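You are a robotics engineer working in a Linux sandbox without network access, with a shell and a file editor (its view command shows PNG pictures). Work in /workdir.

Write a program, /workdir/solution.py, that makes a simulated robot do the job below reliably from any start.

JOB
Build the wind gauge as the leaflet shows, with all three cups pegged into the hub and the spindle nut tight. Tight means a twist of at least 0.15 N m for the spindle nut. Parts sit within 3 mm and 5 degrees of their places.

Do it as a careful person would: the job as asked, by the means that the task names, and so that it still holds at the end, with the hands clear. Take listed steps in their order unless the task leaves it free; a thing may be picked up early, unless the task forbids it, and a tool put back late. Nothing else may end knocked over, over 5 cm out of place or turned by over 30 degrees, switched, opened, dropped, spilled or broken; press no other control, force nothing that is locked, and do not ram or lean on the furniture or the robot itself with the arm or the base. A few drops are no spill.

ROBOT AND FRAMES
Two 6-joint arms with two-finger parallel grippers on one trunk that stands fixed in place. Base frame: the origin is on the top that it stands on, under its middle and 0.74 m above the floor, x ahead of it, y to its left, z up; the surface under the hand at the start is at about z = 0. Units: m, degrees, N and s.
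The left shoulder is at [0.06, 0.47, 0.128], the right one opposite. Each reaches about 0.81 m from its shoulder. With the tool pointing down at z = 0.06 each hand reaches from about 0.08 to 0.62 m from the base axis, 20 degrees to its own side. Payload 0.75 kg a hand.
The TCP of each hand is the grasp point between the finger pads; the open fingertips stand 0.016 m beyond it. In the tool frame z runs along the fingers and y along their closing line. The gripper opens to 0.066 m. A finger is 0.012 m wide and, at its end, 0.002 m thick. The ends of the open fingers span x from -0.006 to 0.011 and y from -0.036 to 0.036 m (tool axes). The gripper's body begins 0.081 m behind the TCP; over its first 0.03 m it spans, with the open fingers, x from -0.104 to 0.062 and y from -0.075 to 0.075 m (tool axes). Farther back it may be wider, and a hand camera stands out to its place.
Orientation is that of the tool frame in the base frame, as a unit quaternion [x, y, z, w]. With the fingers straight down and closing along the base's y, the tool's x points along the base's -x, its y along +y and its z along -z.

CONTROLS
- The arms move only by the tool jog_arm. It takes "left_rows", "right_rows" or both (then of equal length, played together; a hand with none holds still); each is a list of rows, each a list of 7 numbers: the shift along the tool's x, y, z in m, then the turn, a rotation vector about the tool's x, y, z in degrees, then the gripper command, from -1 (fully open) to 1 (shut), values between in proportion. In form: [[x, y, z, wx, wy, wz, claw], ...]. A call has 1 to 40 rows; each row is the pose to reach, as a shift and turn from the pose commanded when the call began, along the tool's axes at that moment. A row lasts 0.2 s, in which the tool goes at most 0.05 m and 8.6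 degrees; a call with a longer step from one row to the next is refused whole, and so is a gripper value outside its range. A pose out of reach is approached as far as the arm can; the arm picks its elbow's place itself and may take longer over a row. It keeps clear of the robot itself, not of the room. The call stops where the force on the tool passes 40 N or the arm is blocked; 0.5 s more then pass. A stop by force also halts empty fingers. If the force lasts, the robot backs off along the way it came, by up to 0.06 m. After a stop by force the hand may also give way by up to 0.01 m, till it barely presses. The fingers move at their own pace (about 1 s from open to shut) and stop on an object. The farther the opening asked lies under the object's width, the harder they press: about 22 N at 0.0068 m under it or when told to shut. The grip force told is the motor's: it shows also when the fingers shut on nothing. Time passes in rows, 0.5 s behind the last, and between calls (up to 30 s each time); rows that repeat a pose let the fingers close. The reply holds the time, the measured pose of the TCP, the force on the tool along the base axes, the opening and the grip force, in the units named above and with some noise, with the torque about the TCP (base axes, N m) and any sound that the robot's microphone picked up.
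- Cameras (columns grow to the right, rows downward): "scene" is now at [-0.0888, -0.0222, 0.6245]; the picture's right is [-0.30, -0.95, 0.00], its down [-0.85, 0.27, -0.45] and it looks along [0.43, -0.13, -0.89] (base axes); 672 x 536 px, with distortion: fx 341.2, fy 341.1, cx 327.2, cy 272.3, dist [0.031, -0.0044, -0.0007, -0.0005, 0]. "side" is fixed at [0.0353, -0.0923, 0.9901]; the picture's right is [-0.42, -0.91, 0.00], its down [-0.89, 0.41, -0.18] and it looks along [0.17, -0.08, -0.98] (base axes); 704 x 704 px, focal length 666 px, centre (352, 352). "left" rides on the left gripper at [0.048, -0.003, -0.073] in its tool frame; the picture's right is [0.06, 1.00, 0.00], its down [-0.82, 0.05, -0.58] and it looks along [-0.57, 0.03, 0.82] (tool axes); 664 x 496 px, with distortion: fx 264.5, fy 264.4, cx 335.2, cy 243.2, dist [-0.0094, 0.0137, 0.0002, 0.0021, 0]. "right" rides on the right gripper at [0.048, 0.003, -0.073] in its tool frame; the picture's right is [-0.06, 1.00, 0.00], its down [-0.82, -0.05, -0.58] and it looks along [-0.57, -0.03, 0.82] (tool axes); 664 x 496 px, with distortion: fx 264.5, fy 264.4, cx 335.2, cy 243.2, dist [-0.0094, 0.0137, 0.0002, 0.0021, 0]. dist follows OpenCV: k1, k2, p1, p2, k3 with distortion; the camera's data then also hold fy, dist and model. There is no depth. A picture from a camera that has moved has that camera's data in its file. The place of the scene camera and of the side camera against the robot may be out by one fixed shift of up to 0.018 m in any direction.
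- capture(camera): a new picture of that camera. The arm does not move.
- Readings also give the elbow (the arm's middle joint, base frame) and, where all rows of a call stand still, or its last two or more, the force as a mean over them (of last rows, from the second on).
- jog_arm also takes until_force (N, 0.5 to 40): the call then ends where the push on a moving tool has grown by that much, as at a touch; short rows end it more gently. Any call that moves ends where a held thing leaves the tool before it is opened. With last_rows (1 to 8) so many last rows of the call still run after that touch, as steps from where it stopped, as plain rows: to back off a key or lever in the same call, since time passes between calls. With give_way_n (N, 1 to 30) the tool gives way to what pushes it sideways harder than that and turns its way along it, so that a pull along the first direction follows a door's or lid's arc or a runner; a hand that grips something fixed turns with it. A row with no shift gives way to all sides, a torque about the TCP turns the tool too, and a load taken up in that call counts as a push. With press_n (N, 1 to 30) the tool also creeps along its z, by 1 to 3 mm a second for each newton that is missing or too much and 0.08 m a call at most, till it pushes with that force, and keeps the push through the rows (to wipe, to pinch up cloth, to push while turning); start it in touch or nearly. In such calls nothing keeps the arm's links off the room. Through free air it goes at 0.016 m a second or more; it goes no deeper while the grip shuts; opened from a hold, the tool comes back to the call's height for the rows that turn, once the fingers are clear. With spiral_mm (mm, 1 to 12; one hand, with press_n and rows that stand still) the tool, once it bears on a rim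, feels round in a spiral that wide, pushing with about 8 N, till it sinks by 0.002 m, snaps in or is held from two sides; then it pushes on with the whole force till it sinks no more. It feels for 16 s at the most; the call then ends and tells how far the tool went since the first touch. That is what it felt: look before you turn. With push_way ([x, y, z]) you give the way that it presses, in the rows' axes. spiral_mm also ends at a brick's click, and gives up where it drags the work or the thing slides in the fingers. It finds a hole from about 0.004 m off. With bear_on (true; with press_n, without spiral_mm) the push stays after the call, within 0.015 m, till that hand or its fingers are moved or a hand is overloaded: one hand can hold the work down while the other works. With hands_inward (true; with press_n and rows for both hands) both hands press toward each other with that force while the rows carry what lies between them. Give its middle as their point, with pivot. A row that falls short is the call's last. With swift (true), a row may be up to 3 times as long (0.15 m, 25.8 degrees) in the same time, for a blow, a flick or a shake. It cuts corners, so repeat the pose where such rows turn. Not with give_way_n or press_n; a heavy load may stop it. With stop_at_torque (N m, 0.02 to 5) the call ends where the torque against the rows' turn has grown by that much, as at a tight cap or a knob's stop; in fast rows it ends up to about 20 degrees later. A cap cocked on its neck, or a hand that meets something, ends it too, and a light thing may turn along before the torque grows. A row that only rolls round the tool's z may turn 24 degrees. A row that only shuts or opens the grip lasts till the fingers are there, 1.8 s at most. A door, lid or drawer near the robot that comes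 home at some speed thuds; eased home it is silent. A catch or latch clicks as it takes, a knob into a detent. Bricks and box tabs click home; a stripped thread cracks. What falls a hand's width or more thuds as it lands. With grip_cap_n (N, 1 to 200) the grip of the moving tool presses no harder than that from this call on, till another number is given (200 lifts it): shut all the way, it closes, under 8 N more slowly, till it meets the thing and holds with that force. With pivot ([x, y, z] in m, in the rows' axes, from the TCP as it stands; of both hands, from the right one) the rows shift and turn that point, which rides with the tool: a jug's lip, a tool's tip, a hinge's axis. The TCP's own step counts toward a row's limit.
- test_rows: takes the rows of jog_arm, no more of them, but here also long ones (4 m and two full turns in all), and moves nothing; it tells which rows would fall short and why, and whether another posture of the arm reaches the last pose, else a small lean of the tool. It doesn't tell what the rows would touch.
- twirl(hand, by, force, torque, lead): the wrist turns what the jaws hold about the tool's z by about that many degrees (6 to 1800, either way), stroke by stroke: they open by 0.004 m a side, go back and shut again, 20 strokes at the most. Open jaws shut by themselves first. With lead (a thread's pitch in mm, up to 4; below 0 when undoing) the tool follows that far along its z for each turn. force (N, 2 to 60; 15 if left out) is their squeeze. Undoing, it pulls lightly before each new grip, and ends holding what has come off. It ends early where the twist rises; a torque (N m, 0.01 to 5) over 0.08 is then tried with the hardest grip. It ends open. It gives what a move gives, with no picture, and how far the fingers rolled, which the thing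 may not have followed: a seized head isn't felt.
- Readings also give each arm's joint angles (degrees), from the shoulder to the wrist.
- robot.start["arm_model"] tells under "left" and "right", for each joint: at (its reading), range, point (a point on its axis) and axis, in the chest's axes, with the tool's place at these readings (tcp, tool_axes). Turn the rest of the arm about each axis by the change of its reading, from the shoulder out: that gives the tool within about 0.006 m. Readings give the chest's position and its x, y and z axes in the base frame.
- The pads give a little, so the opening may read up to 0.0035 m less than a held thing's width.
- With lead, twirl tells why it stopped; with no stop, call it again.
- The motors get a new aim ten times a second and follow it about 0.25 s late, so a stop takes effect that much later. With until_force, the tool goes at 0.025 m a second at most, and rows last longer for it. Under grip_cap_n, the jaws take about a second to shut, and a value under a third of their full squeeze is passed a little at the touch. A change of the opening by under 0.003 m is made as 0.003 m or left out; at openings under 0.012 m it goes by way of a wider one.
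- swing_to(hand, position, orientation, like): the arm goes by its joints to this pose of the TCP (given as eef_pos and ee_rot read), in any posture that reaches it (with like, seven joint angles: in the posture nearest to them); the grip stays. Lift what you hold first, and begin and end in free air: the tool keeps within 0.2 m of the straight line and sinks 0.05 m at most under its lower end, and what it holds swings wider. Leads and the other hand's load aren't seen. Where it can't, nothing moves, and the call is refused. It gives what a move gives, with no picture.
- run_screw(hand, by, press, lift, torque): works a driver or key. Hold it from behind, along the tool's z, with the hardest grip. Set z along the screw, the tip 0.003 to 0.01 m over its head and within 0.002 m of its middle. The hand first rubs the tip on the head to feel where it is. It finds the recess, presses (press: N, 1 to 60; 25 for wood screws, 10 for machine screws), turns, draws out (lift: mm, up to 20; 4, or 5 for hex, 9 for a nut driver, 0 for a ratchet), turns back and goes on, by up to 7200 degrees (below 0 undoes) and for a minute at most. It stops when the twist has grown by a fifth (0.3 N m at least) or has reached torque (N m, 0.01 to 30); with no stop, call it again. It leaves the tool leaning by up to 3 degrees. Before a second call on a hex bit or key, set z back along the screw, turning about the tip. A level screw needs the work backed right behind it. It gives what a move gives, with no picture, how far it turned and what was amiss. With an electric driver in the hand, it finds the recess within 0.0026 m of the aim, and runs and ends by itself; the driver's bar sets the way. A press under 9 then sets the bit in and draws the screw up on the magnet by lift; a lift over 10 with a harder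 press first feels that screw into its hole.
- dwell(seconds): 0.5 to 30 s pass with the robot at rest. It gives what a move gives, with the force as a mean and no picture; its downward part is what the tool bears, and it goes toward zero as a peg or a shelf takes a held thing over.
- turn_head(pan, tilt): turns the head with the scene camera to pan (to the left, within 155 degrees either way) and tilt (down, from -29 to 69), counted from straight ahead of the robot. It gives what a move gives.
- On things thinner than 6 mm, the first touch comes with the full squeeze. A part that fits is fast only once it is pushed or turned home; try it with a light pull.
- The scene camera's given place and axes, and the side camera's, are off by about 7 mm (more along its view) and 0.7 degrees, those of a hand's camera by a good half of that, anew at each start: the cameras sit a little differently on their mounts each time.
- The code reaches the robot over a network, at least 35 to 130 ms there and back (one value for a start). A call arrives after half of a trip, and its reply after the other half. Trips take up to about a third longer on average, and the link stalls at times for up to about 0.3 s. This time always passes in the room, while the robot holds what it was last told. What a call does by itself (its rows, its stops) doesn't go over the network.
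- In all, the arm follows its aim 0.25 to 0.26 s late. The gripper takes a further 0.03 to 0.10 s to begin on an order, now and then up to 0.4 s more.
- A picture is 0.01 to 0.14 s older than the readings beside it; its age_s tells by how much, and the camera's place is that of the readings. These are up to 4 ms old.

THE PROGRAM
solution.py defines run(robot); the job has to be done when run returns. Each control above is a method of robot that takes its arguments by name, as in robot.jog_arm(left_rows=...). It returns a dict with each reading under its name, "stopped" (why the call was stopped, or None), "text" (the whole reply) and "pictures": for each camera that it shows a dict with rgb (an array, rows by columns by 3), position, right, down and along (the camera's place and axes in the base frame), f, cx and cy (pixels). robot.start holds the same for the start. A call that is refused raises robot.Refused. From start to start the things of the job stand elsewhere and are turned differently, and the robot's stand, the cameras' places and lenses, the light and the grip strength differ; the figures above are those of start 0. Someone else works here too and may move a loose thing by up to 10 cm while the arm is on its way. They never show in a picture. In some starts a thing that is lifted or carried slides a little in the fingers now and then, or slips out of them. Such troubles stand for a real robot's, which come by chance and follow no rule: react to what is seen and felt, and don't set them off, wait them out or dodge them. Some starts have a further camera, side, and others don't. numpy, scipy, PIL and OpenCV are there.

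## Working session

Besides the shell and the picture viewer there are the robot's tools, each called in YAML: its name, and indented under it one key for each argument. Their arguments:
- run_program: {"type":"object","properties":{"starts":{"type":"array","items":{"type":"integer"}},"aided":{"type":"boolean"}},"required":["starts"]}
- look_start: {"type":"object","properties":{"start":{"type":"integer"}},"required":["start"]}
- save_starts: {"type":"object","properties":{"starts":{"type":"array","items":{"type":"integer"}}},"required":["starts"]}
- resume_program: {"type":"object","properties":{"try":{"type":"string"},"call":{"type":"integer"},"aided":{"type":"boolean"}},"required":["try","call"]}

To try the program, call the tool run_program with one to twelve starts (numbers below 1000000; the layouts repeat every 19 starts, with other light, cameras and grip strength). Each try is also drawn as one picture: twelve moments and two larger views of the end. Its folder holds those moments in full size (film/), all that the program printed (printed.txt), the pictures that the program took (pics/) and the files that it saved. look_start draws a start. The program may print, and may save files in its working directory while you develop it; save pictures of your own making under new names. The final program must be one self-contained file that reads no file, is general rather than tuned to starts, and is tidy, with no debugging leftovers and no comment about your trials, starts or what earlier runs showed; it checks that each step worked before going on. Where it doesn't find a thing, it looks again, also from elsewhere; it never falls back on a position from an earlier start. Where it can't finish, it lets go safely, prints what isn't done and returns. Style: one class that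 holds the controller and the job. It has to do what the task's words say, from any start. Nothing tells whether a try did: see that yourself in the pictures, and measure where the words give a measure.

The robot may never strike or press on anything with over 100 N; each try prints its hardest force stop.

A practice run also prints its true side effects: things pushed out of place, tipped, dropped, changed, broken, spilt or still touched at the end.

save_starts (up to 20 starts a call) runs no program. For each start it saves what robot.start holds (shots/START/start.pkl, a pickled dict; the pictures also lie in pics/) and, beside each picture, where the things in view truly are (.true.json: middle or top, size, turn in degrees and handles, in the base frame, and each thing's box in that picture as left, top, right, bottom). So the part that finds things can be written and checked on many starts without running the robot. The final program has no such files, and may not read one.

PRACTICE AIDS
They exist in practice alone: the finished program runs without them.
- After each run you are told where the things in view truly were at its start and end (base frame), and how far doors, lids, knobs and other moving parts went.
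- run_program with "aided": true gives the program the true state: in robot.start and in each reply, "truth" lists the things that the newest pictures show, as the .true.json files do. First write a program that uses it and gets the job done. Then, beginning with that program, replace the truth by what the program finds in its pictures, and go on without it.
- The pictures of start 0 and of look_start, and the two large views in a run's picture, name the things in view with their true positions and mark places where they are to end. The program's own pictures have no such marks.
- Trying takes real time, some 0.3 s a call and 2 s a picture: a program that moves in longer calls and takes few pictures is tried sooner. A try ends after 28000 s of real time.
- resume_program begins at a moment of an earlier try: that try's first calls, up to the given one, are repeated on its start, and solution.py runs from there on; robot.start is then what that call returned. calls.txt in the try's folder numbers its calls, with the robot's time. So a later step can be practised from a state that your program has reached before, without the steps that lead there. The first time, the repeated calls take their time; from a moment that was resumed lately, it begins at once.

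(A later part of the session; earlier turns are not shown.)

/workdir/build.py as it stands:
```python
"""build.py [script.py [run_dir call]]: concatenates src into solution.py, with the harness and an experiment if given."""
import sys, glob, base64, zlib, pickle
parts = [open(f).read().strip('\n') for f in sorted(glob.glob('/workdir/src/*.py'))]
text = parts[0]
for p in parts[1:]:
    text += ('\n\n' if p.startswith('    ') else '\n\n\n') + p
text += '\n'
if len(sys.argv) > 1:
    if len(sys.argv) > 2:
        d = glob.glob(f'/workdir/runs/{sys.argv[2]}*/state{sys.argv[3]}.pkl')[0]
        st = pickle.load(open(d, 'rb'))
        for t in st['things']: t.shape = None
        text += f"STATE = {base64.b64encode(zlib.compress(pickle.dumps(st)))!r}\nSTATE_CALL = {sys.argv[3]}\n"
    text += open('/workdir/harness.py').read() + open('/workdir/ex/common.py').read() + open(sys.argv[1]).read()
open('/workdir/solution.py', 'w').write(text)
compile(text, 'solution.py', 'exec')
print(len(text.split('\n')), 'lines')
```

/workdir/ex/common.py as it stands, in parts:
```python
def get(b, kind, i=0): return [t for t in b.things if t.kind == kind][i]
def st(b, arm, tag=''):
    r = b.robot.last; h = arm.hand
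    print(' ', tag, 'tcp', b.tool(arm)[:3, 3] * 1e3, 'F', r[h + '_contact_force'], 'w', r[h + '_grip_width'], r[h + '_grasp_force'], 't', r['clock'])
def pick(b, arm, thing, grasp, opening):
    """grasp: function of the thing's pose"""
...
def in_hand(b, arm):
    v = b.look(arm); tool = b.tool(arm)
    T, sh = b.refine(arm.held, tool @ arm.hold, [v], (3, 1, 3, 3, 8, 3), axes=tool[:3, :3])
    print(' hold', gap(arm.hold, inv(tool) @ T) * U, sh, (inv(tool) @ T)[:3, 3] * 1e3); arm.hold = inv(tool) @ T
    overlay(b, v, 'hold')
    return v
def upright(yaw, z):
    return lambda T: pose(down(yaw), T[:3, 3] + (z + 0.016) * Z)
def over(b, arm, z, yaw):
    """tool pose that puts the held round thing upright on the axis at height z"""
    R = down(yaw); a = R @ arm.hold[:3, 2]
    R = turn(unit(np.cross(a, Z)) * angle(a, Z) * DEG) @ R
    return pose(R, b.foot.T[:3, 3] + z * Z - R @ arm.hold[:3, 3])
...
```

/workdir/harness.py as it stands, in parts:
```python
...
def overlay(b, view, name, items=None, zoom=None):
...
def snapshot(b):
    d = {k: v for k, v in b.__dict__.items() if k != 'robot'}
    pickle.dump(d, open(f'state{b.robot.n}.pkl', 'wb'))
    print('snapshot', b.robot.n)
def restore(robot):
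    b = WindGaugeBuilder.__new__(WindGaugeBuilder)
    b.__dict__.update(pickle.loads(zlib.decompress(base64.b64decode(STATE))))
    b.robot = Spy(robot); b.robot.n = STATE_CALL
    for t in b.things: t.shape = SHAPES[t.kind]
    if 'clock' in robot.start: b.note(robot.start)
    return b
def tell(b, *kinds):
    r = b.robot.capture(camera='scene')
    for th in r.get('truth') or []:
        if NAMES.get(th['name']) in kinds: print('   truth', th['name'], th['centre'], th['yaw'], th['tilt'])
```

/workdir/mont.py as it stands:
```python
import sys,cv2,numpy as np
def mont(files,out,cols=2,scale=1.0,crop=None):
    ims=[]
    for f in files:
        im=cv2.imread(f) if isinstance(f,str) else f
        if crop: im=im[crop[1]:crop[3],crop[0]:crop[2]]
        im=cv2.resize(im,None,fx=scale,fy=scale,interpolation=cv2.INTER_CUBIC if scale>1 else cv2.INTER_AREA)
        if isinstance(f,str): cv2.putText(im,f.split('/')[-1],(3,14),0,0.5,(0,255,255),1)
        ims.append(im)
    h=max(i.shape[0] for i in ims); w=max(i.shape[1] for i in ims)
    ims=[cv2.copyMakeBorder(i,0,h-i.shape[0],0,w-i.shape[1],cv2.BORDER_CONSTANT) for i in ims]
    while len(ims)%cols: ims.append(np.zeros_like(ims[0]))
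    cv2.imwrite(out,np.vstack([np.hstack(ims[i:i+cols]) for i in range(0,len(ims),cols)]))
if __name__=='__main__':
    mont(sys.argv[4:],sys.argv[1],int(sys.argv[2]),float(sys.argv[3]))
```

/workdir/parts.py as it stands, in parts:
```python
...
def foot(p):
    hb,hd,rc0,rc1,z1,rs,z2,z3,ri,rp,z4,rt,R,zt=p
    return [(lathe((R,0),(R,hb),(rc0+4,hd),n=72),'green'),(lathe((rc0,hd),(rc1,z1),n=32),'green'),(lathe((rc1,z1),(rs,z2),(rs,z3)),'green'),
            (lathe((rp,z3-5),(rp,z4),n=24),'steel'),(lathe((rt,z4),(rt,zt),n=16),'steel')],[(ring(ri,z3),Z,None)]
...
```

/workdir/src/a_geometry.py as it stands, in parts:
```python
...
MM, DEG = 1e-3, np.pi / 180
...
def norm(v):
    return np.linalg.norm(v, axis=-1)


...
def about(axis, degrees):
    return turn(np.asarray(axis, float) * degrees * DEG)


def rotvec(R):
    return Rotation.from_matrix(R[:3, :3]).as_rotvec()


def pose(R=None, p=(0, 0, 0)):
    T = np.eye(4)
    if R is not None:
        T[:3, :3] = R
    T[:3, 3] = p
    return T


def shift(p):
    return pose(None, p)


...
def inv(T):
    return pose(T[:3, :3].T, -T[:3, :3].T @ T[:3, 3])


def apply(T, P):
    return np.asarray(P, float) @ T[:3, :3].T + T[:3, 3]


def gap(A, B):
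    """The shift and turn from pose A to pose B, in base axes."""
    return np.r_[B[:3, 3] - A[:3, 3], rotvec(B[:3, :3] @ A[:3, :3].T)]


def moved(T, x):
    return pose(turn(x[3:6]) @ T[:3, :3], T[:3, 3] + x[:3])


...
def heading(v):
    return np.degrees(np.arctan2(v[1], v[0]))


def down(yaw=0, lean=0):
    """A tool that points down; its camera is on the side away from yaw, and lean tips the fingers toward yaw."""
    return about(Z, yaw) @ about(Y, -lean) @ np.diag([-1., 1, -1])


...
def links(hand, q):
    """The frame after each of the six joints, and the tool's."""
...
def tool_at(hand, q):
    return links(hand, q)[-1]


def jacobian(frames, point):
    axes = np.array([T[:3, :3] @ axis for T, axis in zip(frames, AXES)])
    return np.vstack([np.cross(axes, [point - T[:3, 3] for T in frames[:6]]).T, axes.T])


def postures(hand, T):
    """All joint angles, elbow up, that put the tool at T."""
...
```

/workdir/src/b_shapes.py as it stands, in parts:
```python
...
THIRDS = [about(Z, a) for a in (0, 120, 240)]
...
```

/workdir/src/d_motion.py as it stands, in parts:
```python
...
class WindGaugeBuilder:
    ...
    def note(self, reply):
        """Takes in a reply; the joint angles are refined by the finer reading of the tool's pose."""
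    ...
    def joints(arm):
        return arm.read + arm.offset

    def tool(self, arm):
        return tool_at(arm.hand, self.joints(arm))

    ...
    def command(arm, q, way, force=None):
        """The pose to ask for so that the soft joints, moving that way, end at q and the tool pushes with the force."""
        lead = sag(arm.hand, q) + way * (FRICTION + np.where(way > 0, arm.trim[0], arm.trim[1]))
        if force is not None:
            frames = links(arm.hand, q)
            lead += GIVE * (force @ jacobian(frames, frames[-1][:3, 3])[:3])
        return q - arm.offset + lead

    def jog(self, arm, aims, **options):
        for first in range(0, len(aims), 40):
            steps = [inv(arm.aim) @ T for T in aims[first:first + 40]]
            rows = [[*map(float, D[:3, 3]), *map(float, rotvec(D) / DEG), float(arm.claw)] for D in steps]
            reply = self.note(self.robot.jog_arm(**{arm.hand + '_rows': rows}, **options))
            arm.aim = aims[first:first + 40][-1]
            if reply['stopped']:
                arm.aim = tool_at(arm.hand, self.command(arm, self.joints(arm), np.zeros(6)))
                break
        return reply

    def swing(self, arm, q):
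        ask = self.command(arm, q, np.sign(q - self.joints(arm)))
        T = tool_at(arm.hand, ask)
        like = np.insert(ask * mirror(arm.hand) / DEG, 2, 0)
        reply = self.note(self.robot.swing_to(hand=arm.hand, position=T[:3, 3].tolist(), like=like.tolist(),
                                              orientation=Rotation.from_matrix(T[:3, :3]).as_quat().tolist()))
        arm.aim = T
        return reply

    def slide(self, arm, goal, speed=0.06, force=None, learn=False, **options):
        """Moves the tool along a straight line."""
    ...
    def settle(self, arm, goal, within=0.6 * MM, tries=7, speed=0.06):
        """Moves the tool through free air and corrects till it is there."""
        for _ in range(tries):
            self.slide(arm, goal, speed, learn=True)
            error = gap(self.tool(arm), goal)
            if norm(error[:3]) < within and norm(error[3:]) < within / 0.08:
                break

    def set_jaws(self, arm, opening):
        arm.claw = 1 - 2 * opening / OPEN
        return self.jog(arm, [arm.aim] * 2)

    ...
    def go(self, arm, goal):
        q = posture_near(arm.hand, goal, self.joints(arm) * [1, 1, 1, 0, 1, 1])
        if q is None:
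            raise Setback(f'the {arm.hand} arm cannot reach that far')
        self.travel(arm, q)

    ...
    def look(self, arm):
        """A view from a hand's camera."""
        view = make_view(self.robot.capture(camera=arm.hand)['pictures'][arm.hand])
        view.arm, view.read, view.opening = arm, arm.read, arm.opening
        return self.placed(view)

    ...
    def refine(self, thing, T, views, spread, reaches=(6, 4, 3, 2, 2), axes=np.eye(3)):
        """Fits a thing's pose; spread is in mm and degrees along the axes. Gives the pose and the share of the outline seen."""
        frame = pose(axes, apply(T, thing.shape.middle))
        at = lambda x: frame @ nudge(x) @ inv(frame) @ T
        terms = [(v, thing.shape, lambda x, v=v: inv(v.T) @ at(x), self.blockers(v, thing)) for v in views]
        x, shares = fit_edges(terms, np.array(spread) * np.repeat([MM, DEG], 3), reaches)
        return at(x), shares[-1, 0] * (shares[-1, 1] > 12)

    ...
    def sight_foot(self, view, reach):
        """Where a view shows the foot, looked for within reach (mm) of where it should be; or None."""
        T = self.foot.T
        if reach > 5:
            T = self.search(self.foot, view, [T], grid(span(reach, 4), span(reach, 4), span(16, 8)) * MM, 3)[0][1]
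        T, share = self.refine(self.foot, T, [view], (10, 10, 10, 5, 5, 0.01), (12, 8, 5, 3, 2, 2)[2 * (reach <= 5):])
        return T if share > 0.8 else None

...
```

View /workdir/v/a.png

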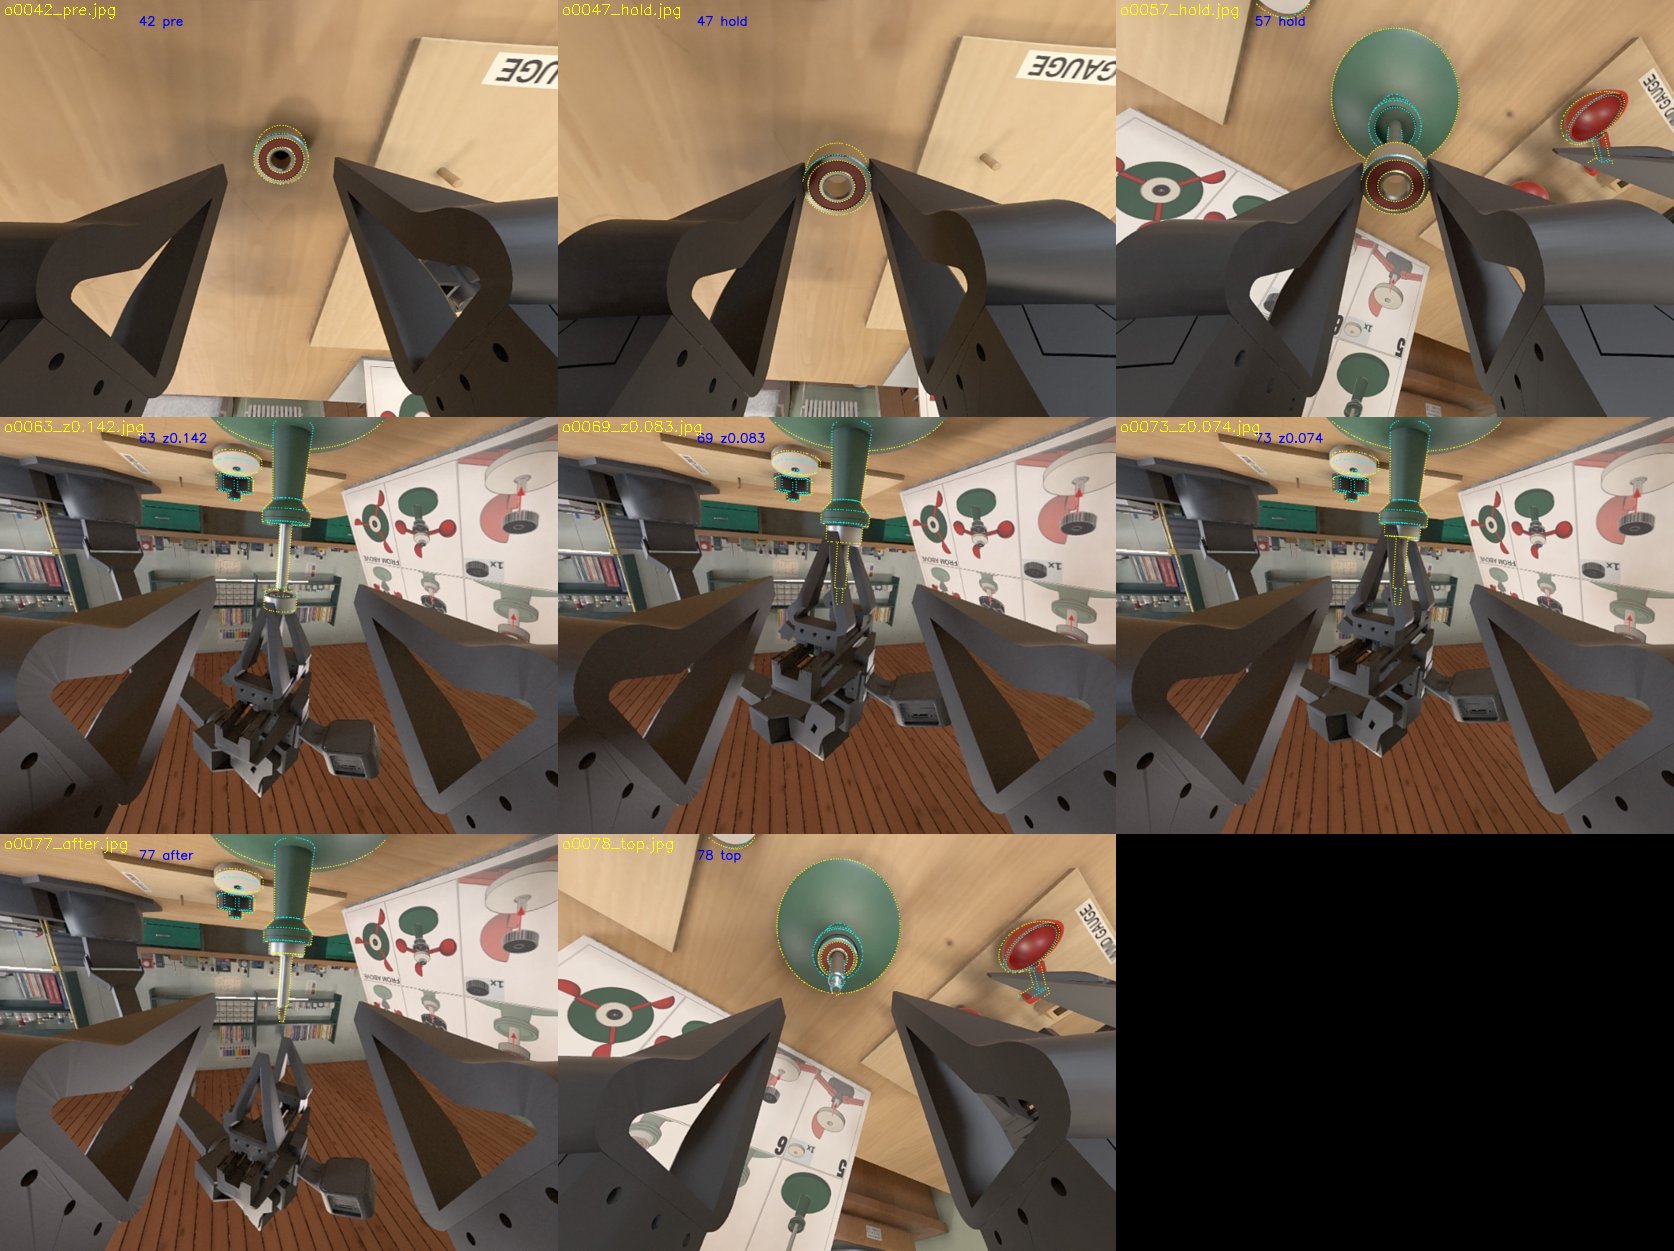

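```bash
cd /workdir && cat >> ex/common.py <<'E'
def press(b, arm, newtons, way=-Z):
    q = b.joints(arm); frames = links(arm.hand, q)
    w = np.sign(way @ jacobian(frames, frames[-1][:3, 3])[:3]) * (np.abs(way @ jacobian(frames, frames[-1][:3, 3])[:3]) > 0.03)
    aims = [tool_at(arm.hand, b.command(arm, q, w, way * newtons * k)) for k in (0.25, 0.5, 0.75, 1, 1, 1)]
    b.jog(arm, aims); st(b, arm, f'press {newtons}')
def watch(b, name, arm=None):
    b.note(b.robot.dwell(seconds=0.5))
    v = b.look(arm or b.left); overlay(b, v, name); return v
E
cat > ex/e3.py <<'E'
def run(robot):
    b = restore(robot); arm = b.right
    F = b.foot.T[:3, 3]
    b.set_jaws(arm, 0.02)
    b.settle(arm, pose(down(40), F + 0.18 * Z)); b.settle(arm, pose(down(40), F + 0.115 * Z)); b.slide(arm, pose(down(40), F + 0.108 * Z)); st(b, arm)
    for n in (5, 15, 25): press(b, arm, n)
    tell(b, 'bearing', 'foot')
    b.slide(arm, pose(down(40), F + 0.2 * Z))
    get(b, 'bearing').T = shift(F + 0.08 * Z)
    t = get(b, 'hub')
    yaw = heading(t.T[:3, 0]) + 90
    pick(b, arm, t, upright(yaw, 0.0215), 0.04)
    b.go(arm, over(b, arm, 0.165, 40)); b.settle(arm, over(b, arm, 0.158, 40))
    v = in_hand(b, arm)
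    T = b.sight_foot(v, 5); print('foot', gap(b.foot.T, T) * U if T is not None else None)
    snapshot(b)
    for z in (0.155, 0.142, 0.13, 0.11, 0.097, 0.09):
        goal = over(b, arm, z, 40)
        b.settle(arm, goal, tries=3 if z > 0.14 else 1, speed=0.03); print(z, gap(goal, b.tool(arm)) * U); st(b, arm)
    t.T = b.tool(arm) @ arm.hold
    b.set_jaws(arm, 0.04); arm.held = None
    b.slide(arm, pose(down(40), F + 0.18 * Z)); watch(b, 'after'); overlay(b, b.look(arm), 'top'); tell(b, 'hub', 'foot')
    print(t.T[:3, 3], heading(t.T[:3, 0]))
    snapshot(b)
E
python3 build.py ex/e3.py 008_start0 79
```

```text
817 lines
```

resume_program:
  try: "008_start0"
  call: 79
  aided: true

```text
start 0: the program crashed; ended at 117 s after 21 calls; force stops 0; side effects: wind bearing is still touched; picture: runs/009_start0/film.png
truly, at the start (base frame, m): ball bearing middle [0.23, -0.413, 0.007], turned 104.0 degrees; rotor hub middle [0.312, -0.266, 0.024], turned -89.0 degrees; wind cup middle [0.129, -0.029, 0.009], turned -35.0 degrees; wind cup middle [0.318, 0.162, 0.033], turned -91.0 degrees; wind cup middle [0.231, 0.132, 0.017], turned -99.0 degrees; rain cap middle [0.309, -0.184, 0.012], turned 102.0 degrees; spindle nut middle [0.162, -0.112, 0.007], turned -138.0 degrees; wind gauge foot middle [0.337, -0.05, 0.076], turned -90.0 degrees; wind gauge cup board middle [0.316, 0.168, 0.015], turned -91.0 degrees; wind gauge leaflet middle [0.603, -0.064, 0.133], turned -91.0 degrees; wind gauge hub board middle [0.317, -0.276, 0.012], turned -89.0 degrees
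truly, at the end (base frame, m): ball bearing middle [0.337, -0.05, 0.087], turned 134.0 degrees; rotor hub middle [0.312, -0.266, 0.024], turned -89.0 degrees; wind cup middle [0.129, -0.029, 0.009], turned -35.0 degrees; wind cup middle [0.318, 0.162, 0.033], turned -91.0 degrees; wind cup middle [0.231, 0.132, 0.017], turned -99.0 degrees; rain cap middle [0.309, -0.184, 0.012], turned 102.0 degrees; spindle nut middle [0.162, -0.112, 0.007], turned -138.0 degrees; wind gauge foot middle [0.337, -0.05, 0.076], turned -90.0 degrees; wind gauge cup board middle [0.316, 0.168, 0.015], turned -91.0 degrees; wind gauge hub board middle [0.317, -0.276, 0.012], turned -89.0 degrees; wind gauge leaflet middle [0.603, -0.064, 0.133], turned -91.0 degrees
   tcp [334.73 -49.38 109.43] F [0.2, 1.2, 4.9] w 0.0199 0.0 t 112.0
  press 5 tcp [334.73 -49.38 109.34] F [-4.0, -4.8, 3.9] w 0.0199 0.1 t 113.8
  press 15 tcp [334.63 -49.29 109.25] F [-3.0, -4.3, 12.2] w 0.0199 0.0 t 115.6
  press 25 tcp [334.65 -49.2  109.28] F [-2.4, -4.3, 22.2] w 0.0199 0.1 t 117.3
   truth ball bearing [0.337, -0.05, 0.087] 134.0 0
   truth wind gauge foot [0.337, -0.05, 0.076] -90.0 0
Traceback (most recent call last):
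  File "solution.py", line 800, in run
    b.slide(arm, pose(down(40), F + 0.2 * Z))
    ~~~~~~~^^^^^^^^^^^^^^^^^^^^^^^^^^^^^^^^^^
  File "solution.py", line 500, in slide
    reply = self.jog(arm, aims + aims[-1:], **options)
  File "solution.py", line 472, in jog
    reply = self.note(self.robot.jog_arm(**{arm.hand + '_rows': rows}, **options))
                      ~~~~~~~~~~~~~~~~~~^^^^^^^^^^^^^^^^^^^^^^^^^^^^^^^^^^^^^^^^^
  File "solution.py", line 691, in f
    r = getattr(self.r, name)(**k)
Refused: row 1 steps farther than a row can; nothing moved
```

```bash
cd /workdir && python3 - <<'E'
s=open('src/d_motion.py').read()
a=s.index("    def jog(self"); b=s.index("    def swing(self")
s=s[:a]+'''    def jog(self, arm, aims, **options):
        """Plays commanded poses as rows."""
        path = []
        for A, B in zip([arm.aim] + aims, aims):
            step = gap(A, B)
            count = int(max(norm(step[:3]) / 0.03, norm(step[3:]) / (7 * DEG))) + 1
            path += [moved(A, step * (k + 1) / count) for k in range(count)]
        while path:
            steps = [inv(arm.aim) @ T for T in path[:40]]
            rows = [[*map(float, D[:3, 3]), *map(float, rotvec(D) / DEG), float(arm.claw)] for D in steps]
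            reply = self.note(self.robot.jog_arm(**{arm.hand + '_rows': rows}, **options))
            arm.aim, path = path[:40][-1], path[40:]
            if reply['stopped']:
                arm.aim = tool_at(arm.hand, self.command(arm, self.joints(arm), np.zeros(6)))
                break
        return reply

'''+s[b:]
open('src/d_motion.py','w').write(s)
E
python3 build.py ex/e3.py 008_start0 79
```

```text
823 lines
```

resume_program:
  try: "008_start0"
  call: 79
  aided: true

```text
start 0: the program ran to its end; ended at 155 s after 54 calls; force stops 0; side effects: none; picture: runs/010_start0/film.png
truly, at the start (base frame, m): ball bearing middle [0.23, -0.413, 0.007], turned 104.0 degrees; rotor hub middle [0.312, -0.266, 0.024], turned -89.0 degrees; wind cup middle [0.129, -0.029, 0.009], turned -35.0 degrees; wind cup middle [0.318, 0.162, 0.033], turned -91.0 degrees; wind cup middle [0.231, 0.132, 0.017], turned -99.0 degrees; rain cap middle [0.309, -0.184, 0.012], turned 102.0 degrees; spindle nut middle [0.162, -0.112, 0.007], turned -138.0 degrees; wind gauge foot middle [0.337, -0.05, 0.076], turned -90.0 degrees; wind gauge cup board middle [0.316, 0.168, 0.015], turned -91.0 degrees; wind gauge leaflet middle [0.603, -0.064, 0.133], turned -91.0 degrees; wind gauge hub board middle [0.317, -0.276, 0.012], turned -89.0 degrees
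truly, at the end (base frame, m): ball bearing middle [0.337, -0.05, 0.087], turned 134.0 degrees; rotor hub middle [0.337, -0.05, 0.11], turned -50.0 degrees; wind cup middle [0.129, -0.029, 0.009], turned -35.0 degrees; wind cup middle [0.318, 0.162, 0.033], turned -91.0 degrees; wind cup middle [0.231, 0.132, 0.017], turned -99.0 degrees; rain cap middle [0.309, -0.184, 0.012], turned 102.0 degrees; spindle nut middle [0.162, -0.112, 0.007], turned -138.0 degrees; wind gauge foot middle [0.337, -0.05, 0.076], turned -90.0 degrees; wind gauge cup board middle [0.316, 0.168, 0.015], turned -91.0 degrees; wind gauge leaflet middle [0.603, -0.064, 0.133], turned -91.0 degrees; wind gauge hub board middle [0.317, -0.276, 0.012], turned -89.0 degrees
   tcp [334.08 -51.12 109.46] F [3.8, 7.3, 10.3] w 0.0197 0.0 t 109.3
  press 5 tcp [334.06 -51.22 109.48] F [1.0, 1.2, 8.5] w 0.0202 0.5 t 111.0
  press 15 tcp [333.96 -51.25 109.37] F [-0.3, -0.8, 13.8] w 0.0199 0.0 t 112.8
  press 25 tcp [333.95 -51.26 109.36] F [3.3, 5.2, 24.6] w 0.0199 0.1 t 114.5
   truth ball bearing [0.337, -0.05, 0.087] 134.0 0
   truth wind gauge foot [0.337, -0.05, 0.076] -90.0 0
 seen hub [-4.14 -0.29 -2.59  0.31  0.35  0.31] 0.9134615384615384
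 seen hub [-3.91 -0.31 -2.    0.04  0.41  0.45] 0.88
  shut tcp [ 307.56 -266.01   44.86] F [-0.3, 1.4, 5.6] w 0.0192 22.1 t 131.8
  lifted tcp [ 307.46 -266.89   94.62] F [-0.2, 0.4, -6.6] w 0.0192 21.6 t 133.6
 hold [-0.31  0.67  0.38 -0.12 -0.6   0.39] 0.9117647058823529 [-0.88  0.21 38.39]
 hold [ 0.08  0.02  0.21  0.26  0.29 -0.25] 0.8653846153846154 [-0.81  0.23 38.6 ]
foot [-0.72  0.    0.    0.1   0.18  0.  ]
snapshot 120
0.155 [ 0.02  0.46  0.25  0.1  -0.15 -0.03]
   tcp [334.27 -50.87 193.85] F [9.0, 17.0, 5.0] w 0.0192 22.6 t 143.8
0.142 [-0.33 -0.1   0.45  0.09 -0.15 -0.03]
   tcp [333.92 -51.44 181.04] F [9.6, 14.8, 4.4] w 0.0192 22.1 t 145.2
0.13 [ 0.01 -0.3  -0.09 -0.01  0.13 -0.08]
   tcp [334.26 -51.64 168.5 ] F [2.8, 5.1, 4.2] w 0.0192 22.0 t 146.5
0.11 [ 0.65 -0.1  -1.26  0.03 -0.07  0.02]
   tcp [334.89 -51.43 147.34] F [2.4, 5.0, 3.9] w 0.0192 21.9 t 148.1
0.097 [ 0.4   0.08  3.99  0.16 -0.01  0.  ]
   tcp [334.65 -51.25 139.59] F [-0.1, 1.1, 5.6] w 0.0192 22.0 t 149.2
0.09 [ 0.3   0.25  2.77  0.17 -0.01  0.01]
   tcp [334.55 -51.08 131.36] F [2.7, 3.7, 8.0] w 0.0192 22.5 t 150.4
   truth rotor hub [0.337, -0.05, 0.11] -50.0 0
   truth wind gauge foot [0.337, -0.05, 0.076] -90.0 0
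[ 0.33 -0.05  0.09] -49.89867815383389
snapshot 133
```

```bash
cd /workdir && cat >> ex/common.py <<'E'
def side_grasp(s, lean=0, x=0.023):
    """tool in the cup's frame, coming from the open side; s=+1: camera on the bowl's side"""
    R = about(Z, lean) @ np.column_stack([s * X, s * Z, -Y])
    return pose(R, np.array([x, 0, 0.0209]) - R @ [0.003, 0, 0.0075])
def seat(b, hub, i): return hub.T @ pose(THIRDS[i]) @ shift([0.0182, 0, 0.003])
def see_hub(b, views, spread=(2, 2, 2, 0.5, 0.5, 10)):
    hub = get(b, 'hub'); T0 = hub.T
    hub.T, sh = b.refine(hub, hub.T, views, spread); print(' hub', gap(T0, hub.T) * U, sh)
E
cat > ex/e4.py <<'E'
def run(robot):
    b = restore(robot); arm = b.left
    F = b.foot.T[:3, 3]; hub = get(b, 'hub'); hub.T[:3, 3] = F + 0.0945 * Z
    see_hub(b, [b.look(b.right)])
    t = [t for t in b.things if t.kind == 'cup' and abs(t.T[2, 2]) < 0.5 and t.T[1, 3] > 0.05][0]
    for s in (1, -1):
        G = side_grasp(s)
        print(s, [(p / DEG).round() for p in postures('left', t.T @ G)], [(p / DEG).round() for p in postures('left', seat(b, hub, 1) @ G)])
    G = side_grasp(-1)
    R = down(90, 30)
    b.go(b.right, pose(R, F + [0.006, 0.017, 0.115] - R @ [-0.01, 0, 0.11]))
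    pick(b, arm, t, lambda T: T @ G, 0.026)
    goal = lambda z: shift(z * Z) @ seat(b, hub, 1) @ inv(arm.hold)
    b.go(arm, goal(0.04)); b.settle(arm, goal(0.03))
    v = in_hand(b, arm); see_hub(b, [v]); overlay(b, v, 'l')
    v = watch(b, 'r', b.right)
    snapshot(b)
    for z in (0.021, 0.012, 0.006, 0.0, -0.004):
        b.settle(arm, goal(z), tries=4 if z > 0.02 else 1, speed=0.02); print(z, gap(goal(z), b.tool(arm)) * U); st(b, arm)
        if z in (0.021, 0.006, -0.004): watch(b, f'z{z}', b.right)
    tell(b, 'cup', 'hub'); overlay(b, b.look(arm), 'l')
    snapshot(b)
E
python3 build.py ex/e4.py 010_start0 133
```

```text
829 lines
```

resume_program:
  try: "010_start0"
  call: 133
  aided: true

```text
start 0: the program ran to its end; ended at 197 s after 42 calls; force stops 0; side effects: wind cup2 is still touched; picture: runs/011_start0/film.png
truly, at the start (base frame, m): ball bearing middle [0.23, -0.413, 0.007], turned 104.0 degrees; rotor hub middle [0.312, -0.266, 0.024], turned -89.0 degrees; wind cup middle [0.129, -0.029, 0.009], turned -35.0 degrees; wind cup middle [0.318, 0.162, 0.033], turned -91.0 degrees; wind cup middle [0.231, 0.132, 0.017], turned -99.0 degrees; rain cap middle [0.309, -0.184, 0.012], turned 102.0 degrees; spindle nut middle [0.162, -0.112, 0.007], turned -138.0 degrees; wind gauge foot middle [0.337, -0.05, 0.076], turned -90.0 degrees; wind gauge cup board middle [0.316, 0.168, 0.015], turned -91.0 degrees; wind gauge leaflet middle [0.603, -0.064, 0.133], turned -91.0 degrees; wind gauge hub board middle [0.317, -0.276, 0.012], turned -89.0 degrees
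truly, at the end (base frame, m): ball bearing middle [0.337, -0.05, 0.087], turned 134.0 degrees; rotor hub middle [0.337, -0.05, 0.11], turned -49.0 degrees; wind cup middle [0.129, -0.029, 0.009], turned -35.0 degrees; wind cup middle [0.318, 0.162, 0.033], turned -91.0 degrees; wind cup middle [0.366, 0.007, 0.12], turned 71.0 degrees; rain cap middle [0.309, -0.184, 0.012], turned 102.0 degrees; spindle nut middle [0.162, -0.112, 0.007], turned -138.0 degrees; wind gauge foot middle [0.337, -0.05, 0.076], turned -90.0 degrees; wind gauge cup board middle [0.316, 0.168, 0.015], turned -91.0 degrees; wind gauge leaflet middle [0.603, -0.064, 0.133], turned -91.0 degrees; wind gauge hub board middle [0.317, -0.276, 0.012], turned -89.0 degrees
 hub [-0.38 -0.01 -1.8  -0.03  0.12  2.93] 0.9074074074074074
1 [array([ -55.,    7.,  125.,  -15.,   40., -125.]), array([-55.,   7., 125., 165., -40.,  55.])] [array([-78.,  36., 100., 111.,  71., -50.]), array([-78.,  36., 100., -69., -71., 130.])]
-1 [array([-56.,   7., 124., -15.,  40.,  54.]), array([ -56.,    7.,  124.,  165.,  -40., -126.])] [array([-78.,  36., 102., 112.,  71., 129.]), array([-78.,  36., 102., -68., -71., -51.])]
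 seen cup [-3.18  0.72  0.44  0.35 -0.73  0.46] 0.8702290076335878
 seen cup [-3.08  0.3  -0.46 -0.04 -0.26  0.27] 0.9197530864197531
  shut tcp [231.22 155.25  27.64] F [0.8, -0.3, 4.8] w 0.007 22.0 t 168.6
  lifted tcp [229.94 156.45  77.12] F [0.3, 0.5, -6.2] w 0.007 21.7 t 170.3
 hold [-0.24 -0.39  0.65  0.15 -0.47 -0.49] 0.937007874015748 [25.47 21.11  7.51]
 hold [ 0.68 -0.23  0.15  0.94  2.31 -0.17] 0.775 [26.15 20.88  7.67]
 hub [ 0.37  0.78  0.84  0.2  -0.04 -0.76] 0.7544910179640718
snapshot 159
0.021 [ 0.   -0.04  0.64 -0.09 -0.09 -0.03]
   tcp [340.12  -5.47 139.56] F [0.2, -2.5, 1.0] w 0.007 22.0 t 188.6
0.012 [-0.37 -1.37  4.45 -0.26 -0.4  -0.4 ]
   tcp [339.75  -6.8  134.36] F [-0.5, -1.3, 4.9] w 0.007 21.7 t 191.1
0.006 [-0.02  0.07 -0.77 -0.1  -0.03 -0.01]
   tcp [340.1   -5.36 123.14] F [-0.7, -1.5, 2.3] w 0.007 21.9 t 192.4
0.0 [-0.14 -0.77  1.82  0.29 -0.14 -0.28]
   tcp [339.98  -6.2  119.73] F [-1.9, 4.5, 4.1] w 0.007 22.6 t 194.7
-0.004 [-0.14 -0.84  4.89 -0.62 -0.76 -0.26]
   tcp [339.98  -6.27 118.8 ] F [-1.8, 7.6, 6.5] w 0.007 22.0 t 195.9
   truth rotor hub [0.337, -0.05, 0.11] -49.0 2
   truth wind cup [0.129, -0.029, 0.009] -35.0 90
   truth wind cup [0.318, 0.162, 0.033] -91.0 1
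   truth wind cup [0.366, 0.007, 0.12] 71.0 0
snapshot 175
```

```bash
cd /workdir && python3 mont.py v/a.png 3 0.42 runs/011_start0/o*.jpg; ls runs/011_start0/o*.jpg
```

```text
runs/011_start0/o0141_pre.jpg
runs/011_start0/o0147_hold.jpg
runs/011_start0/o0157_hold.jpg
runs/011_start0/o0157_l.jpg
runs/011_start0/o0159_r.jpg
runs/011_start0/o0165_z0.021.jpg
runs/011_start0/o0169_z0.006.jpg
runs/011_start0/o0173_z-0.004.jpg
runs/011_start0/o0175_l.jpg
```

View /workdir/v/a.png

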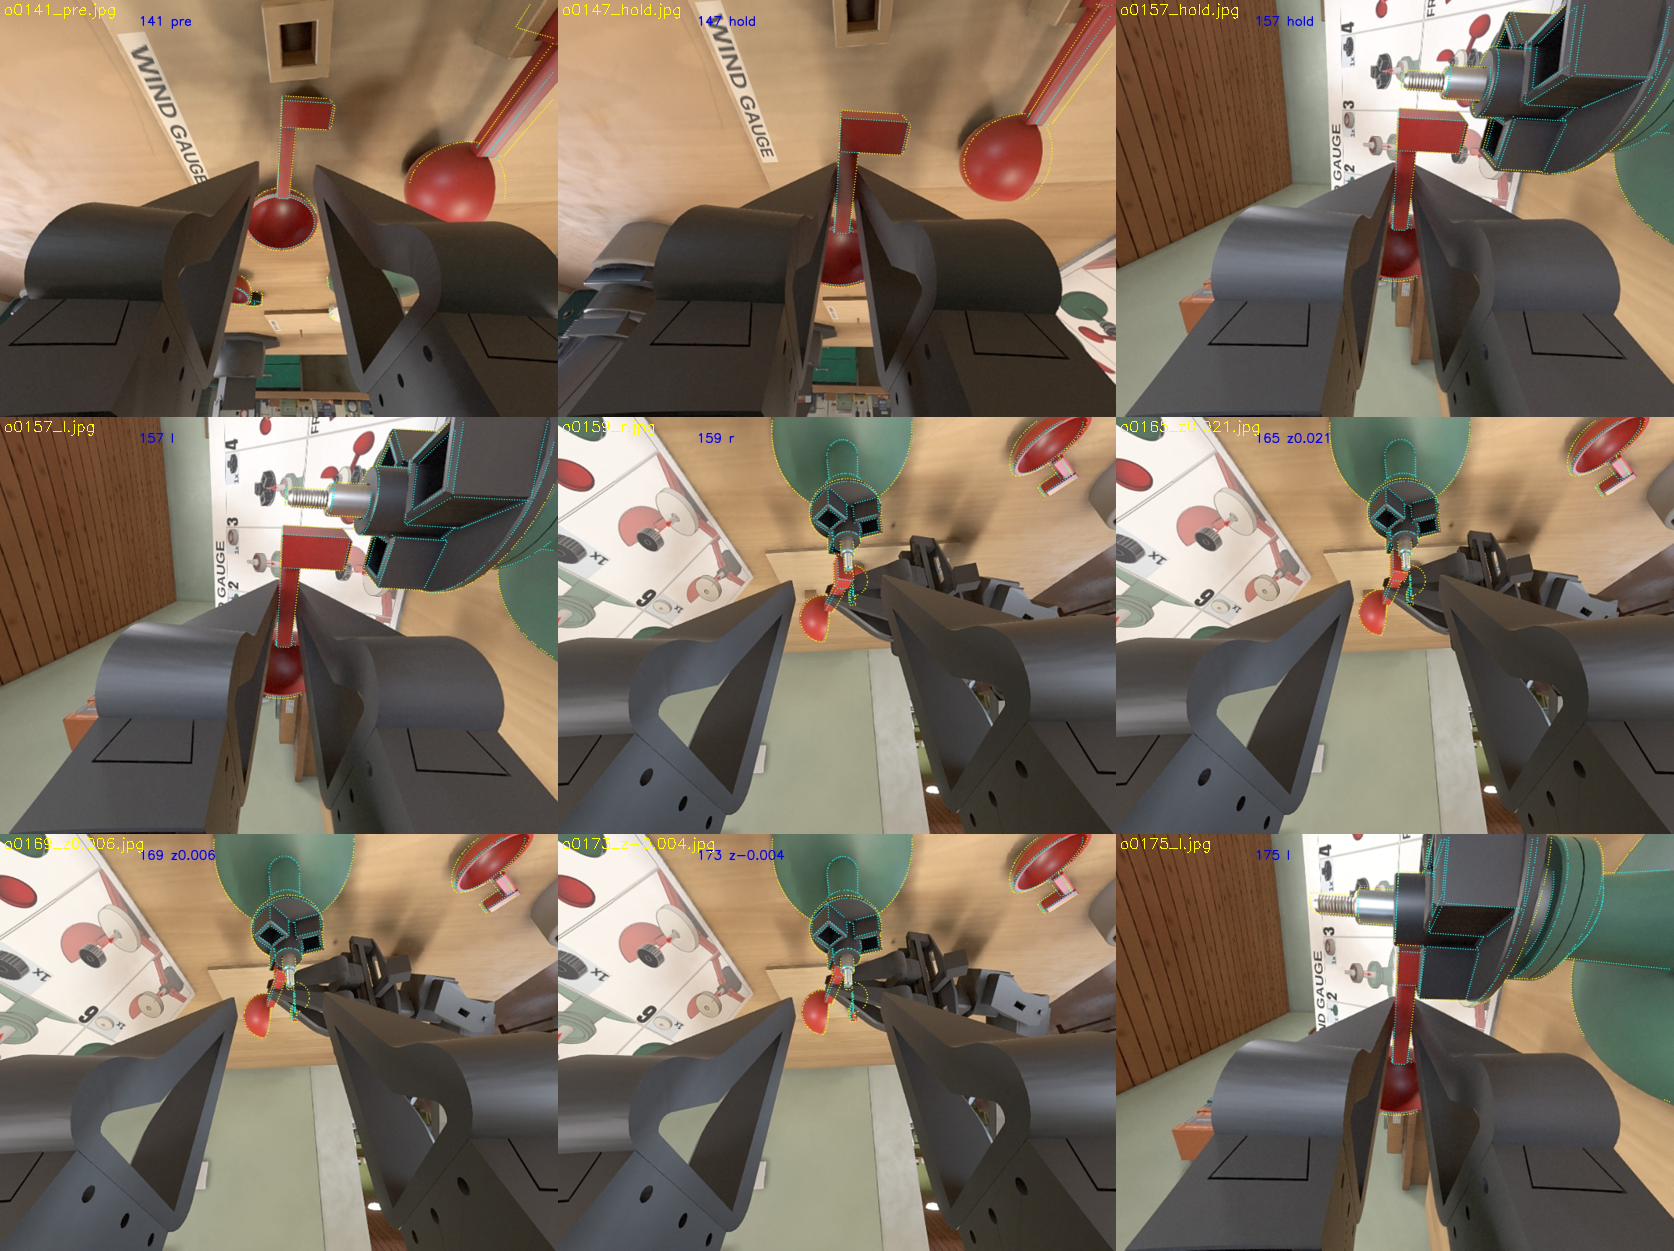

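```bash
cd /workdir && cat > ex/e5.py <<'E'
def run(robot):
    b = restore(robot); arm = b.left
    F = b.foot.T[:3, 3]; hub = get(b, 'hub'); t = arm.held
    b.slide(arm, b.tool(arm)); t.T = seat(b, hub, 1)
    b.set_jaws(arm, 0.026); arm.held = None; tell(b, 'hub', 'cup')
    b.slide(arm, b.tool(arm) @ shift(-0.06 * Z)); watch(b, 'released')
    arm = b.right
    b.set_jaws(arm, 0.0)
    out = t.T[:3, 0]
    R = down(heading(out) + 180, 8)
    at = lambda z: pose(R, apply(t.T, [0.001, 0, 0.0247 + z]) - R @ [0.003, 0, 0.016])
    print(postures('right', at(0.05)))
    b.go(arm, at(0.05)); b.settle(arm, at(0.008)); b.slide(arm, at(-0.001), 0.02); st(b, arm)
    for n in (5, 10, 20, 30):
        press(b, arm, n); watch(b, f'p{n}'); r = [x for x in b.robot.truth if x['name'] in ('wind cup', 'rotor hub') and x['centre'][2] > 0.08]; print([(x['centre'], x['yaw'], x['tilt']) for x in r])
    b.slide(arm, at(0.05)); watch(b, 'pressed'); tell(b, 'hub', 'cup')
    snapshot(b)
    b.go(b.left, shift([0, 0.1, 0.1]) @ b.tool(b.left))
    a0 = heading(out)
    spot = lambda a, z: pose(down(a0 + 90), F + about(Z, a) @ [0.048, 0, 0] + z * Z)
    b.go(arm, spot(a0 + 20, 0.18)); b.settle(arm, spot(a0 + 20, 0.124))
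    for a in (10, 0, -10, -20, -30): b.slide(arm, spot(a0 + a, 0.124), 0.02); st(b, arm); tell(b, 'hub')
    b.slide(arm, spot(a0 - 25, 0.18)); b.robot.dwell(seconds=5); tell(b, 'hub', 'cup', 'foot')
E
python3 build.py ex/e5.py 011_start0 175
```

```text
830 lines
```

resume_program:
  try: "011_start0"
  call: 175
  aided: true

```text
start 0: the program crashed; ended at 204 s after 7 calls; force stops 0; side effects: none; picture: runs/012_start0/film.png
truly, at the start (base frame, m): ball bearing middle [0.23, -0.413, 0.007], turned 104.0 degrees; rotor hub middle [0.312, -0.266, 0.024], turned -89.0 degrees; wind cup middle [0.129, -0.029, 0.009], turned -35.0 degrees; wind cup middle [0.318, 0.162, 0.033], turned -91.0 degrees; wind cup middle [0.231, 0.132, 0.017], turned -99.0 degrees; rain cap middle [0.309, -0.184, 0.012], turned 102.0 degrees; spindle nut middle [0.162, -0.112, 0.007], turned -138.0 degrees; wind gauge foot middle [0.337, -0.05, 0.076], turned -90.0 degrees; wind gauge cup board middle [0.316, 0.168, 0.015], turned -91.0 degrees; wind gauge leaflet middle [0.603, -0.064, 0.133], turned -91.0 degrees; wind gauge hub board middle [0.317, -0.276, 0.012], turned -89.0 degrees
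truly, at the end (base frame, m): ball bearing middle [0.337, -0.05, 0.087], turned 134.0 degrees; rotor hub middle [0.337, -0.05, 0.11], turned -51.0 degrees; wind cup middle [0.129, -0.029, 0.009], turned -35.0 degrees; wind cup middle [0.318, 0.162, 0.033], turned -91.0 degrees; wind cup middle [0.369, 0.006, 0.117], turned 69.0 degrees; rain cap middle [0.309, -0.184, 0.012], turned 102.0 degrees; spindle nut middle [0.162, -0.112, 0.007], turned -138.0 degrees; wind gauge foot middle [0.337, -0.05, 0.076], turned -90.0 degrees; wind gauge cup board middle [0.316, 0.168, 0.015], turned -91.0 degrees; wind gauge hub board middle [0.317, -0.276, 0.012], turned -89.0 degrees; wind gauge leaflet middle [0.603, -0.064, 0.133], turned -91.0 degrees
   truth rotor hub [0.337, -0.05, 0.11] -51.0 2
   truth wind cup [0.129, -0.029, 0.009] -35.0 90
   truth wind cup [0.318, 0.162, 0.033] -91.0 1
   truth wind cup [0.369, 0.006, 0.117] 69.0 5
[]
Traceback (most recent call last):
  File "solution.py", line 819, in run
    b.go(arm, at(0.05)); b.settle(arm, at(0.008)); b.slide(arm, at(-0.001), 0.02); st(b, arm)
    ~~~~^^^^^^^^^^^^^^^
  File "solution.py", line 584, in go
    raise Setback(f'the {arm.hand} arm cannot reach that far')
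<run_path>.Setback: the right arm cannot reach that far
```

```bash
cd /workdir && cat runs/012_start0/printed.txt | grep -v "0.129\|0.318"
```

```text
   truth rotor hub [0.337, -0.05, 0.11] -51.0 2
   truth wind cup [0.369, 0.006, 0.117] 69.0 5
[]
Traceback (most recent call last):
  File "solution.py", line 819, in run
    b.go(arm, at(0.05)); b.settle(arm, at(0.008)); b.slide(arm, at(-0.001), 0.02); st(b, arm)
    ~~~~^^^^^^^^^^^^^^^
  File "solution.py", line 584, in go
    raise Setback(f'the {arm.hand} arm cannot reach that far')
<run_path>.Setback: the right arm cannot reach that far
```

```bash
cd /workdir && sed -i 's/R = down(heading(out) + 180, 8)/R = down(heading(out), 0)/; s/at(0.05)); b.settle(arm, at(0.008))/at(0.045)); b.settle(arm, at(0.008))/' ex/e5.py && python3 build.py ex/e5.py 011_start0 175
```

```text
830 lines
```

resume_program:
  try: "011_start0"
  call: 175
  aided: true

```text
start 0: the program ran to its end; ended at 252 s after 51 calls; force stops 0; side effects: none; picture: runs/013_start0/film.png
truly, at the start (base frame, m): ball bearing middle [0.23, -0.413, 0.007], turned 104.0 degrees; rotor hub middle [0.312, -0.266, 0.024], turned -89.0 degrees; wind cup middle [0.129, -0.029, 0.009], turned -35.0 degrees; wind cup middle [0.318, 0.162, 0.033], turned -91.0 degrees; wind cup middle [0.231, 0.132, 0.017], turned -99.0 degrees; rain cap middle [0.309, -0.184, 0.012], turned 102.0 degrees; spindle nut middle [0.162, -0.112, 0.007], turned -138.0 degrees; wind gauge foot middle [0.337, -0.05, 0.076], turned -90.0 degrees; wind gauge cup board middle [0.316, 0.168, 0.015], turned -91.0 degrees; wind gauge leaflet middle [0.603, -0.064, 0.133], turned -91.0 degrees; wind gauge hub board middle [0.317, -0.276, 0.012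], turned -89.0 degrees
truly, at the end (base frame, m): ball bearing middle [0.337, -0.05, 0.087], turned 134.0 degrees; rotor hub middle [0.337, -0.05, 0.11], turned -95.0 degrees; wind cup middle [0.129, -0.029, 0.009], turned -35.0 degrees; wind cup middle [0.318, 0.162, 0.033], turned -91.0 degrees; wind cup middle [0.399, -0.032, 0.117], turned 25.0 degrees; rain cap middle [0.309, -0.184, 0.012], turned 102.0 degrees; spindle nut middle [0.162, -0.112, 0.007], turned -138.0 degrees; wind gauge foot middle [0.337, -0.05, 0.076], turned -90.0 degrees; wind gauge cup board middle [0.316, 0.168, 0.015], turned -91.0 degrees; wind gauge leaflet middle [0.603, -0.064, 0.133], turned -91.0 degrees; wind gauge hub board middle [0.317, -0.276, 0.012], turned -89.0 degrees
   truth rotor hub [0.337, -0.05, 0.11] -52.0 2
   truth wind cup [0.129, -0.029, 0.009] -35.0 90
   truth wind cup [0.318, 0.162, 0.033] -91.0 1
   truth wind cup [0.369, 0.006, 0.117] 68.0 4
[array([ 1.  ,  0.65,  0.74,  0.  ,  1.76, -0.26])]
   tcp [341.51 -28.05 139.18] F [5.4, 9.9, 11.4] w 0.0 16.5 t 210.8
  press 5 tcp [340.95 -28.8  138.93] F [-5.3, -8.4, 5.0] w 0.0 16.8 t 212.6
[([0.337, -0.05, 0.11], -52.0, 2), ([0.369, 0.005, 0.12], 68.0, 0)]
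  press 10 tcp [340.95 -28.83 138.83] F [4.5, 7.9, 16.6] w 0.0 16.3 t 215.6
[([0.337, -0.05, 0.11], -52.0, 2), ([0.369, 0.005, 0.12], 68.0, 0)]
  press 20 tcp [340.72 -28.97 138.72] F [-1.6, -1.6, 17.6] w 0.0 16.3 t 218.5
[([0.337, -0.05, 0.11], -52.0, 2), ([0.369, 0.005, 0.12], 68.0, 1)]
  press 30 tcp [340.66 -28.83 138.65] F [-2.1, -3.1, 23.5] w 0.0 16.5 t 221.5
[([0.337, -0.05, 0.11], -51.0, 2), ([0.369, 0.005, 0.12], 69.0, 1)]
   truth rotor hub [0.337, -0.05, 0.11] -51.0 2
   truth wind cup [0.129, -0.029, 0.009] -35.0 90
   truth wind cup [0.318, 0.162, 0.033] -91.0 1
   truth wind cup [0.369, 0.006, 0.117] 69.0 4
snapshot 203
   tcp [340.66  -4.81 123.5 ] F [-9.6, -16.6, -4.7] w 0.0 16.8 t 238.7
   truth rotor hub [0.337, -0.05, 0.11] -57.0 2
   tcp [347.86  -6.14 123.39] F [-9.3, -12.4, -3.0] w 0.0 16.9 t 240.2
   truth rotor hub [0.337, -0.05, 0.11] -67.0 2
   tcp [355.63  -9.42 124.17] F [-12.0, -15.5, -4.3] w 0.0 17.0 t 241.6
   truth rotor hub [0.337, -0.05, 0.11] -77.0 2
   tcp [363.18 -12.92 124.04] F [-10.6, -14.5, -3.9] w 0.0 16.5 t 243.0
   truth rotor hub [0.337, -0.05, 0.11] -86.0 2
   tcp [370.03 -17.6  124.55] F [8.9, 14.5, 1.4] w 0.0 16.8 t 244.4
   truth rotor hub [0.337, -0.05, 0.11] -95.0 2
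   truth rotor hub [0.337, -0.05, 0.11] -95.0 2
   truth wind cup [0.129, -0.029, 0.009] -35.0 90
   truth wind cup [0.318, 0.162, 0.033] -91.0 1
   truth wind cup [0.399, -0.032, 0.117] 25.0 4
   truth wind gauge foot [0.337, -0.05, 0.076] -90.0 0
```

```bash
cd /workdir && cat runs/013_start0/printed.txt | grep -v "0.129\|0.318"; python3 mont.py v/a.png 3 0.42 runs/013_start0/o*.jpg
```

```text
   truth rotor hub [0.337, -0.05, 0.11] -52.0 2
   truth wind cup [0.369, 0.006, 0.117] 68.0 4
[array([ 1.  ,  0.65,  0.74,  0.  ,  1.76, -0.26])]
   tcp [341.51 -28.05 139.18] F [5.4, 9.9, 11.4] w 0.0 16.5 t 210.8
  press 5 tcp [340.95 -28.8  138.93] F [-5.3, -8.4, 5.0] w 0.0 16.8 t 212.6
[([0.337, -0.05, 0.11], -52.0, 2), ([0.369, 0.005, 0.12], 68.0, 0)]
  press 10 tcp [340.95 -28.83 138.83] F [4.5, 7.9, 16.6] w 0.0 16.3 t 215.6
[([0.337, -0.05, 0.11], -52.0, 2), ([0.369, 0.005, 0.12], 68.0, 0)]
  press 20 tcp [340.72 -28.97 138.72] F [-1.6, -1.6, 17.6] w 0.0 16.3 t 218.5
[([0.337, -0.05, 0.11], -52.0, 2), ([0.369, 0.005, 0.12], 68.0, 1)]
  press 30 tcp [340.66 -28.83 138.65] F [-2.1, -3.1, 23.5] w 0.0 16.5 t 221.5
[([0.337, -0.05, 0.11], -51.0, 2), ([0.369, 0.005, 0.12], 69.0, 1)]
   truth rotor hub [0.337, -0.05, 0.11] -51.0 2
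   truth wind cup [0.369, 0.006, 0.117] 69.0 4
snapshot 203
   tcp [340.66  -4.81 123.5 ] F [-9.6, -16.6, -4.7] w 0.0 16.8 t 238.7
   truth rotor hub [0.337, -0.05, 0.11] -57.0 2
   tcp [347.86  -6.14 123.39] F [-9.3, -12.4, -3.0] w 0.0 16.9 t 240.2
   truth rotor hub [0.337, -0.05, 0.11] -67.0 2
   tcp [355.63  -9.42 124.17] F [-12.0, -15.5, -4.3] w 0.0 17.0 t 241.6
   truth rotor hub [0.337, -0.05, 0.11] -77.0 2
   tcp [363.18 -12.92 124.04] F [-10.6, -14.5, -3.9] w 0.0 16.5 t 243.0
   truth rotor hub [0.337, -0.05, 0.11] -86.0 2
   tcp [370.03 -17.6  124.55] F [8.9, 14.5, 1.4] w 0.0 16.8 t 244.4
   truth rotor hub [0.337, -0.05, 0.11] -95.0 2
   truth rotor hub [0.337, -0.05, 0.11] -95.0 2
   truth wind cup [0.399, -0.032, 0.117] 25.0 4
   truth wind gauge foot [0.337, -0.05, 0.076] -90.0 0
```

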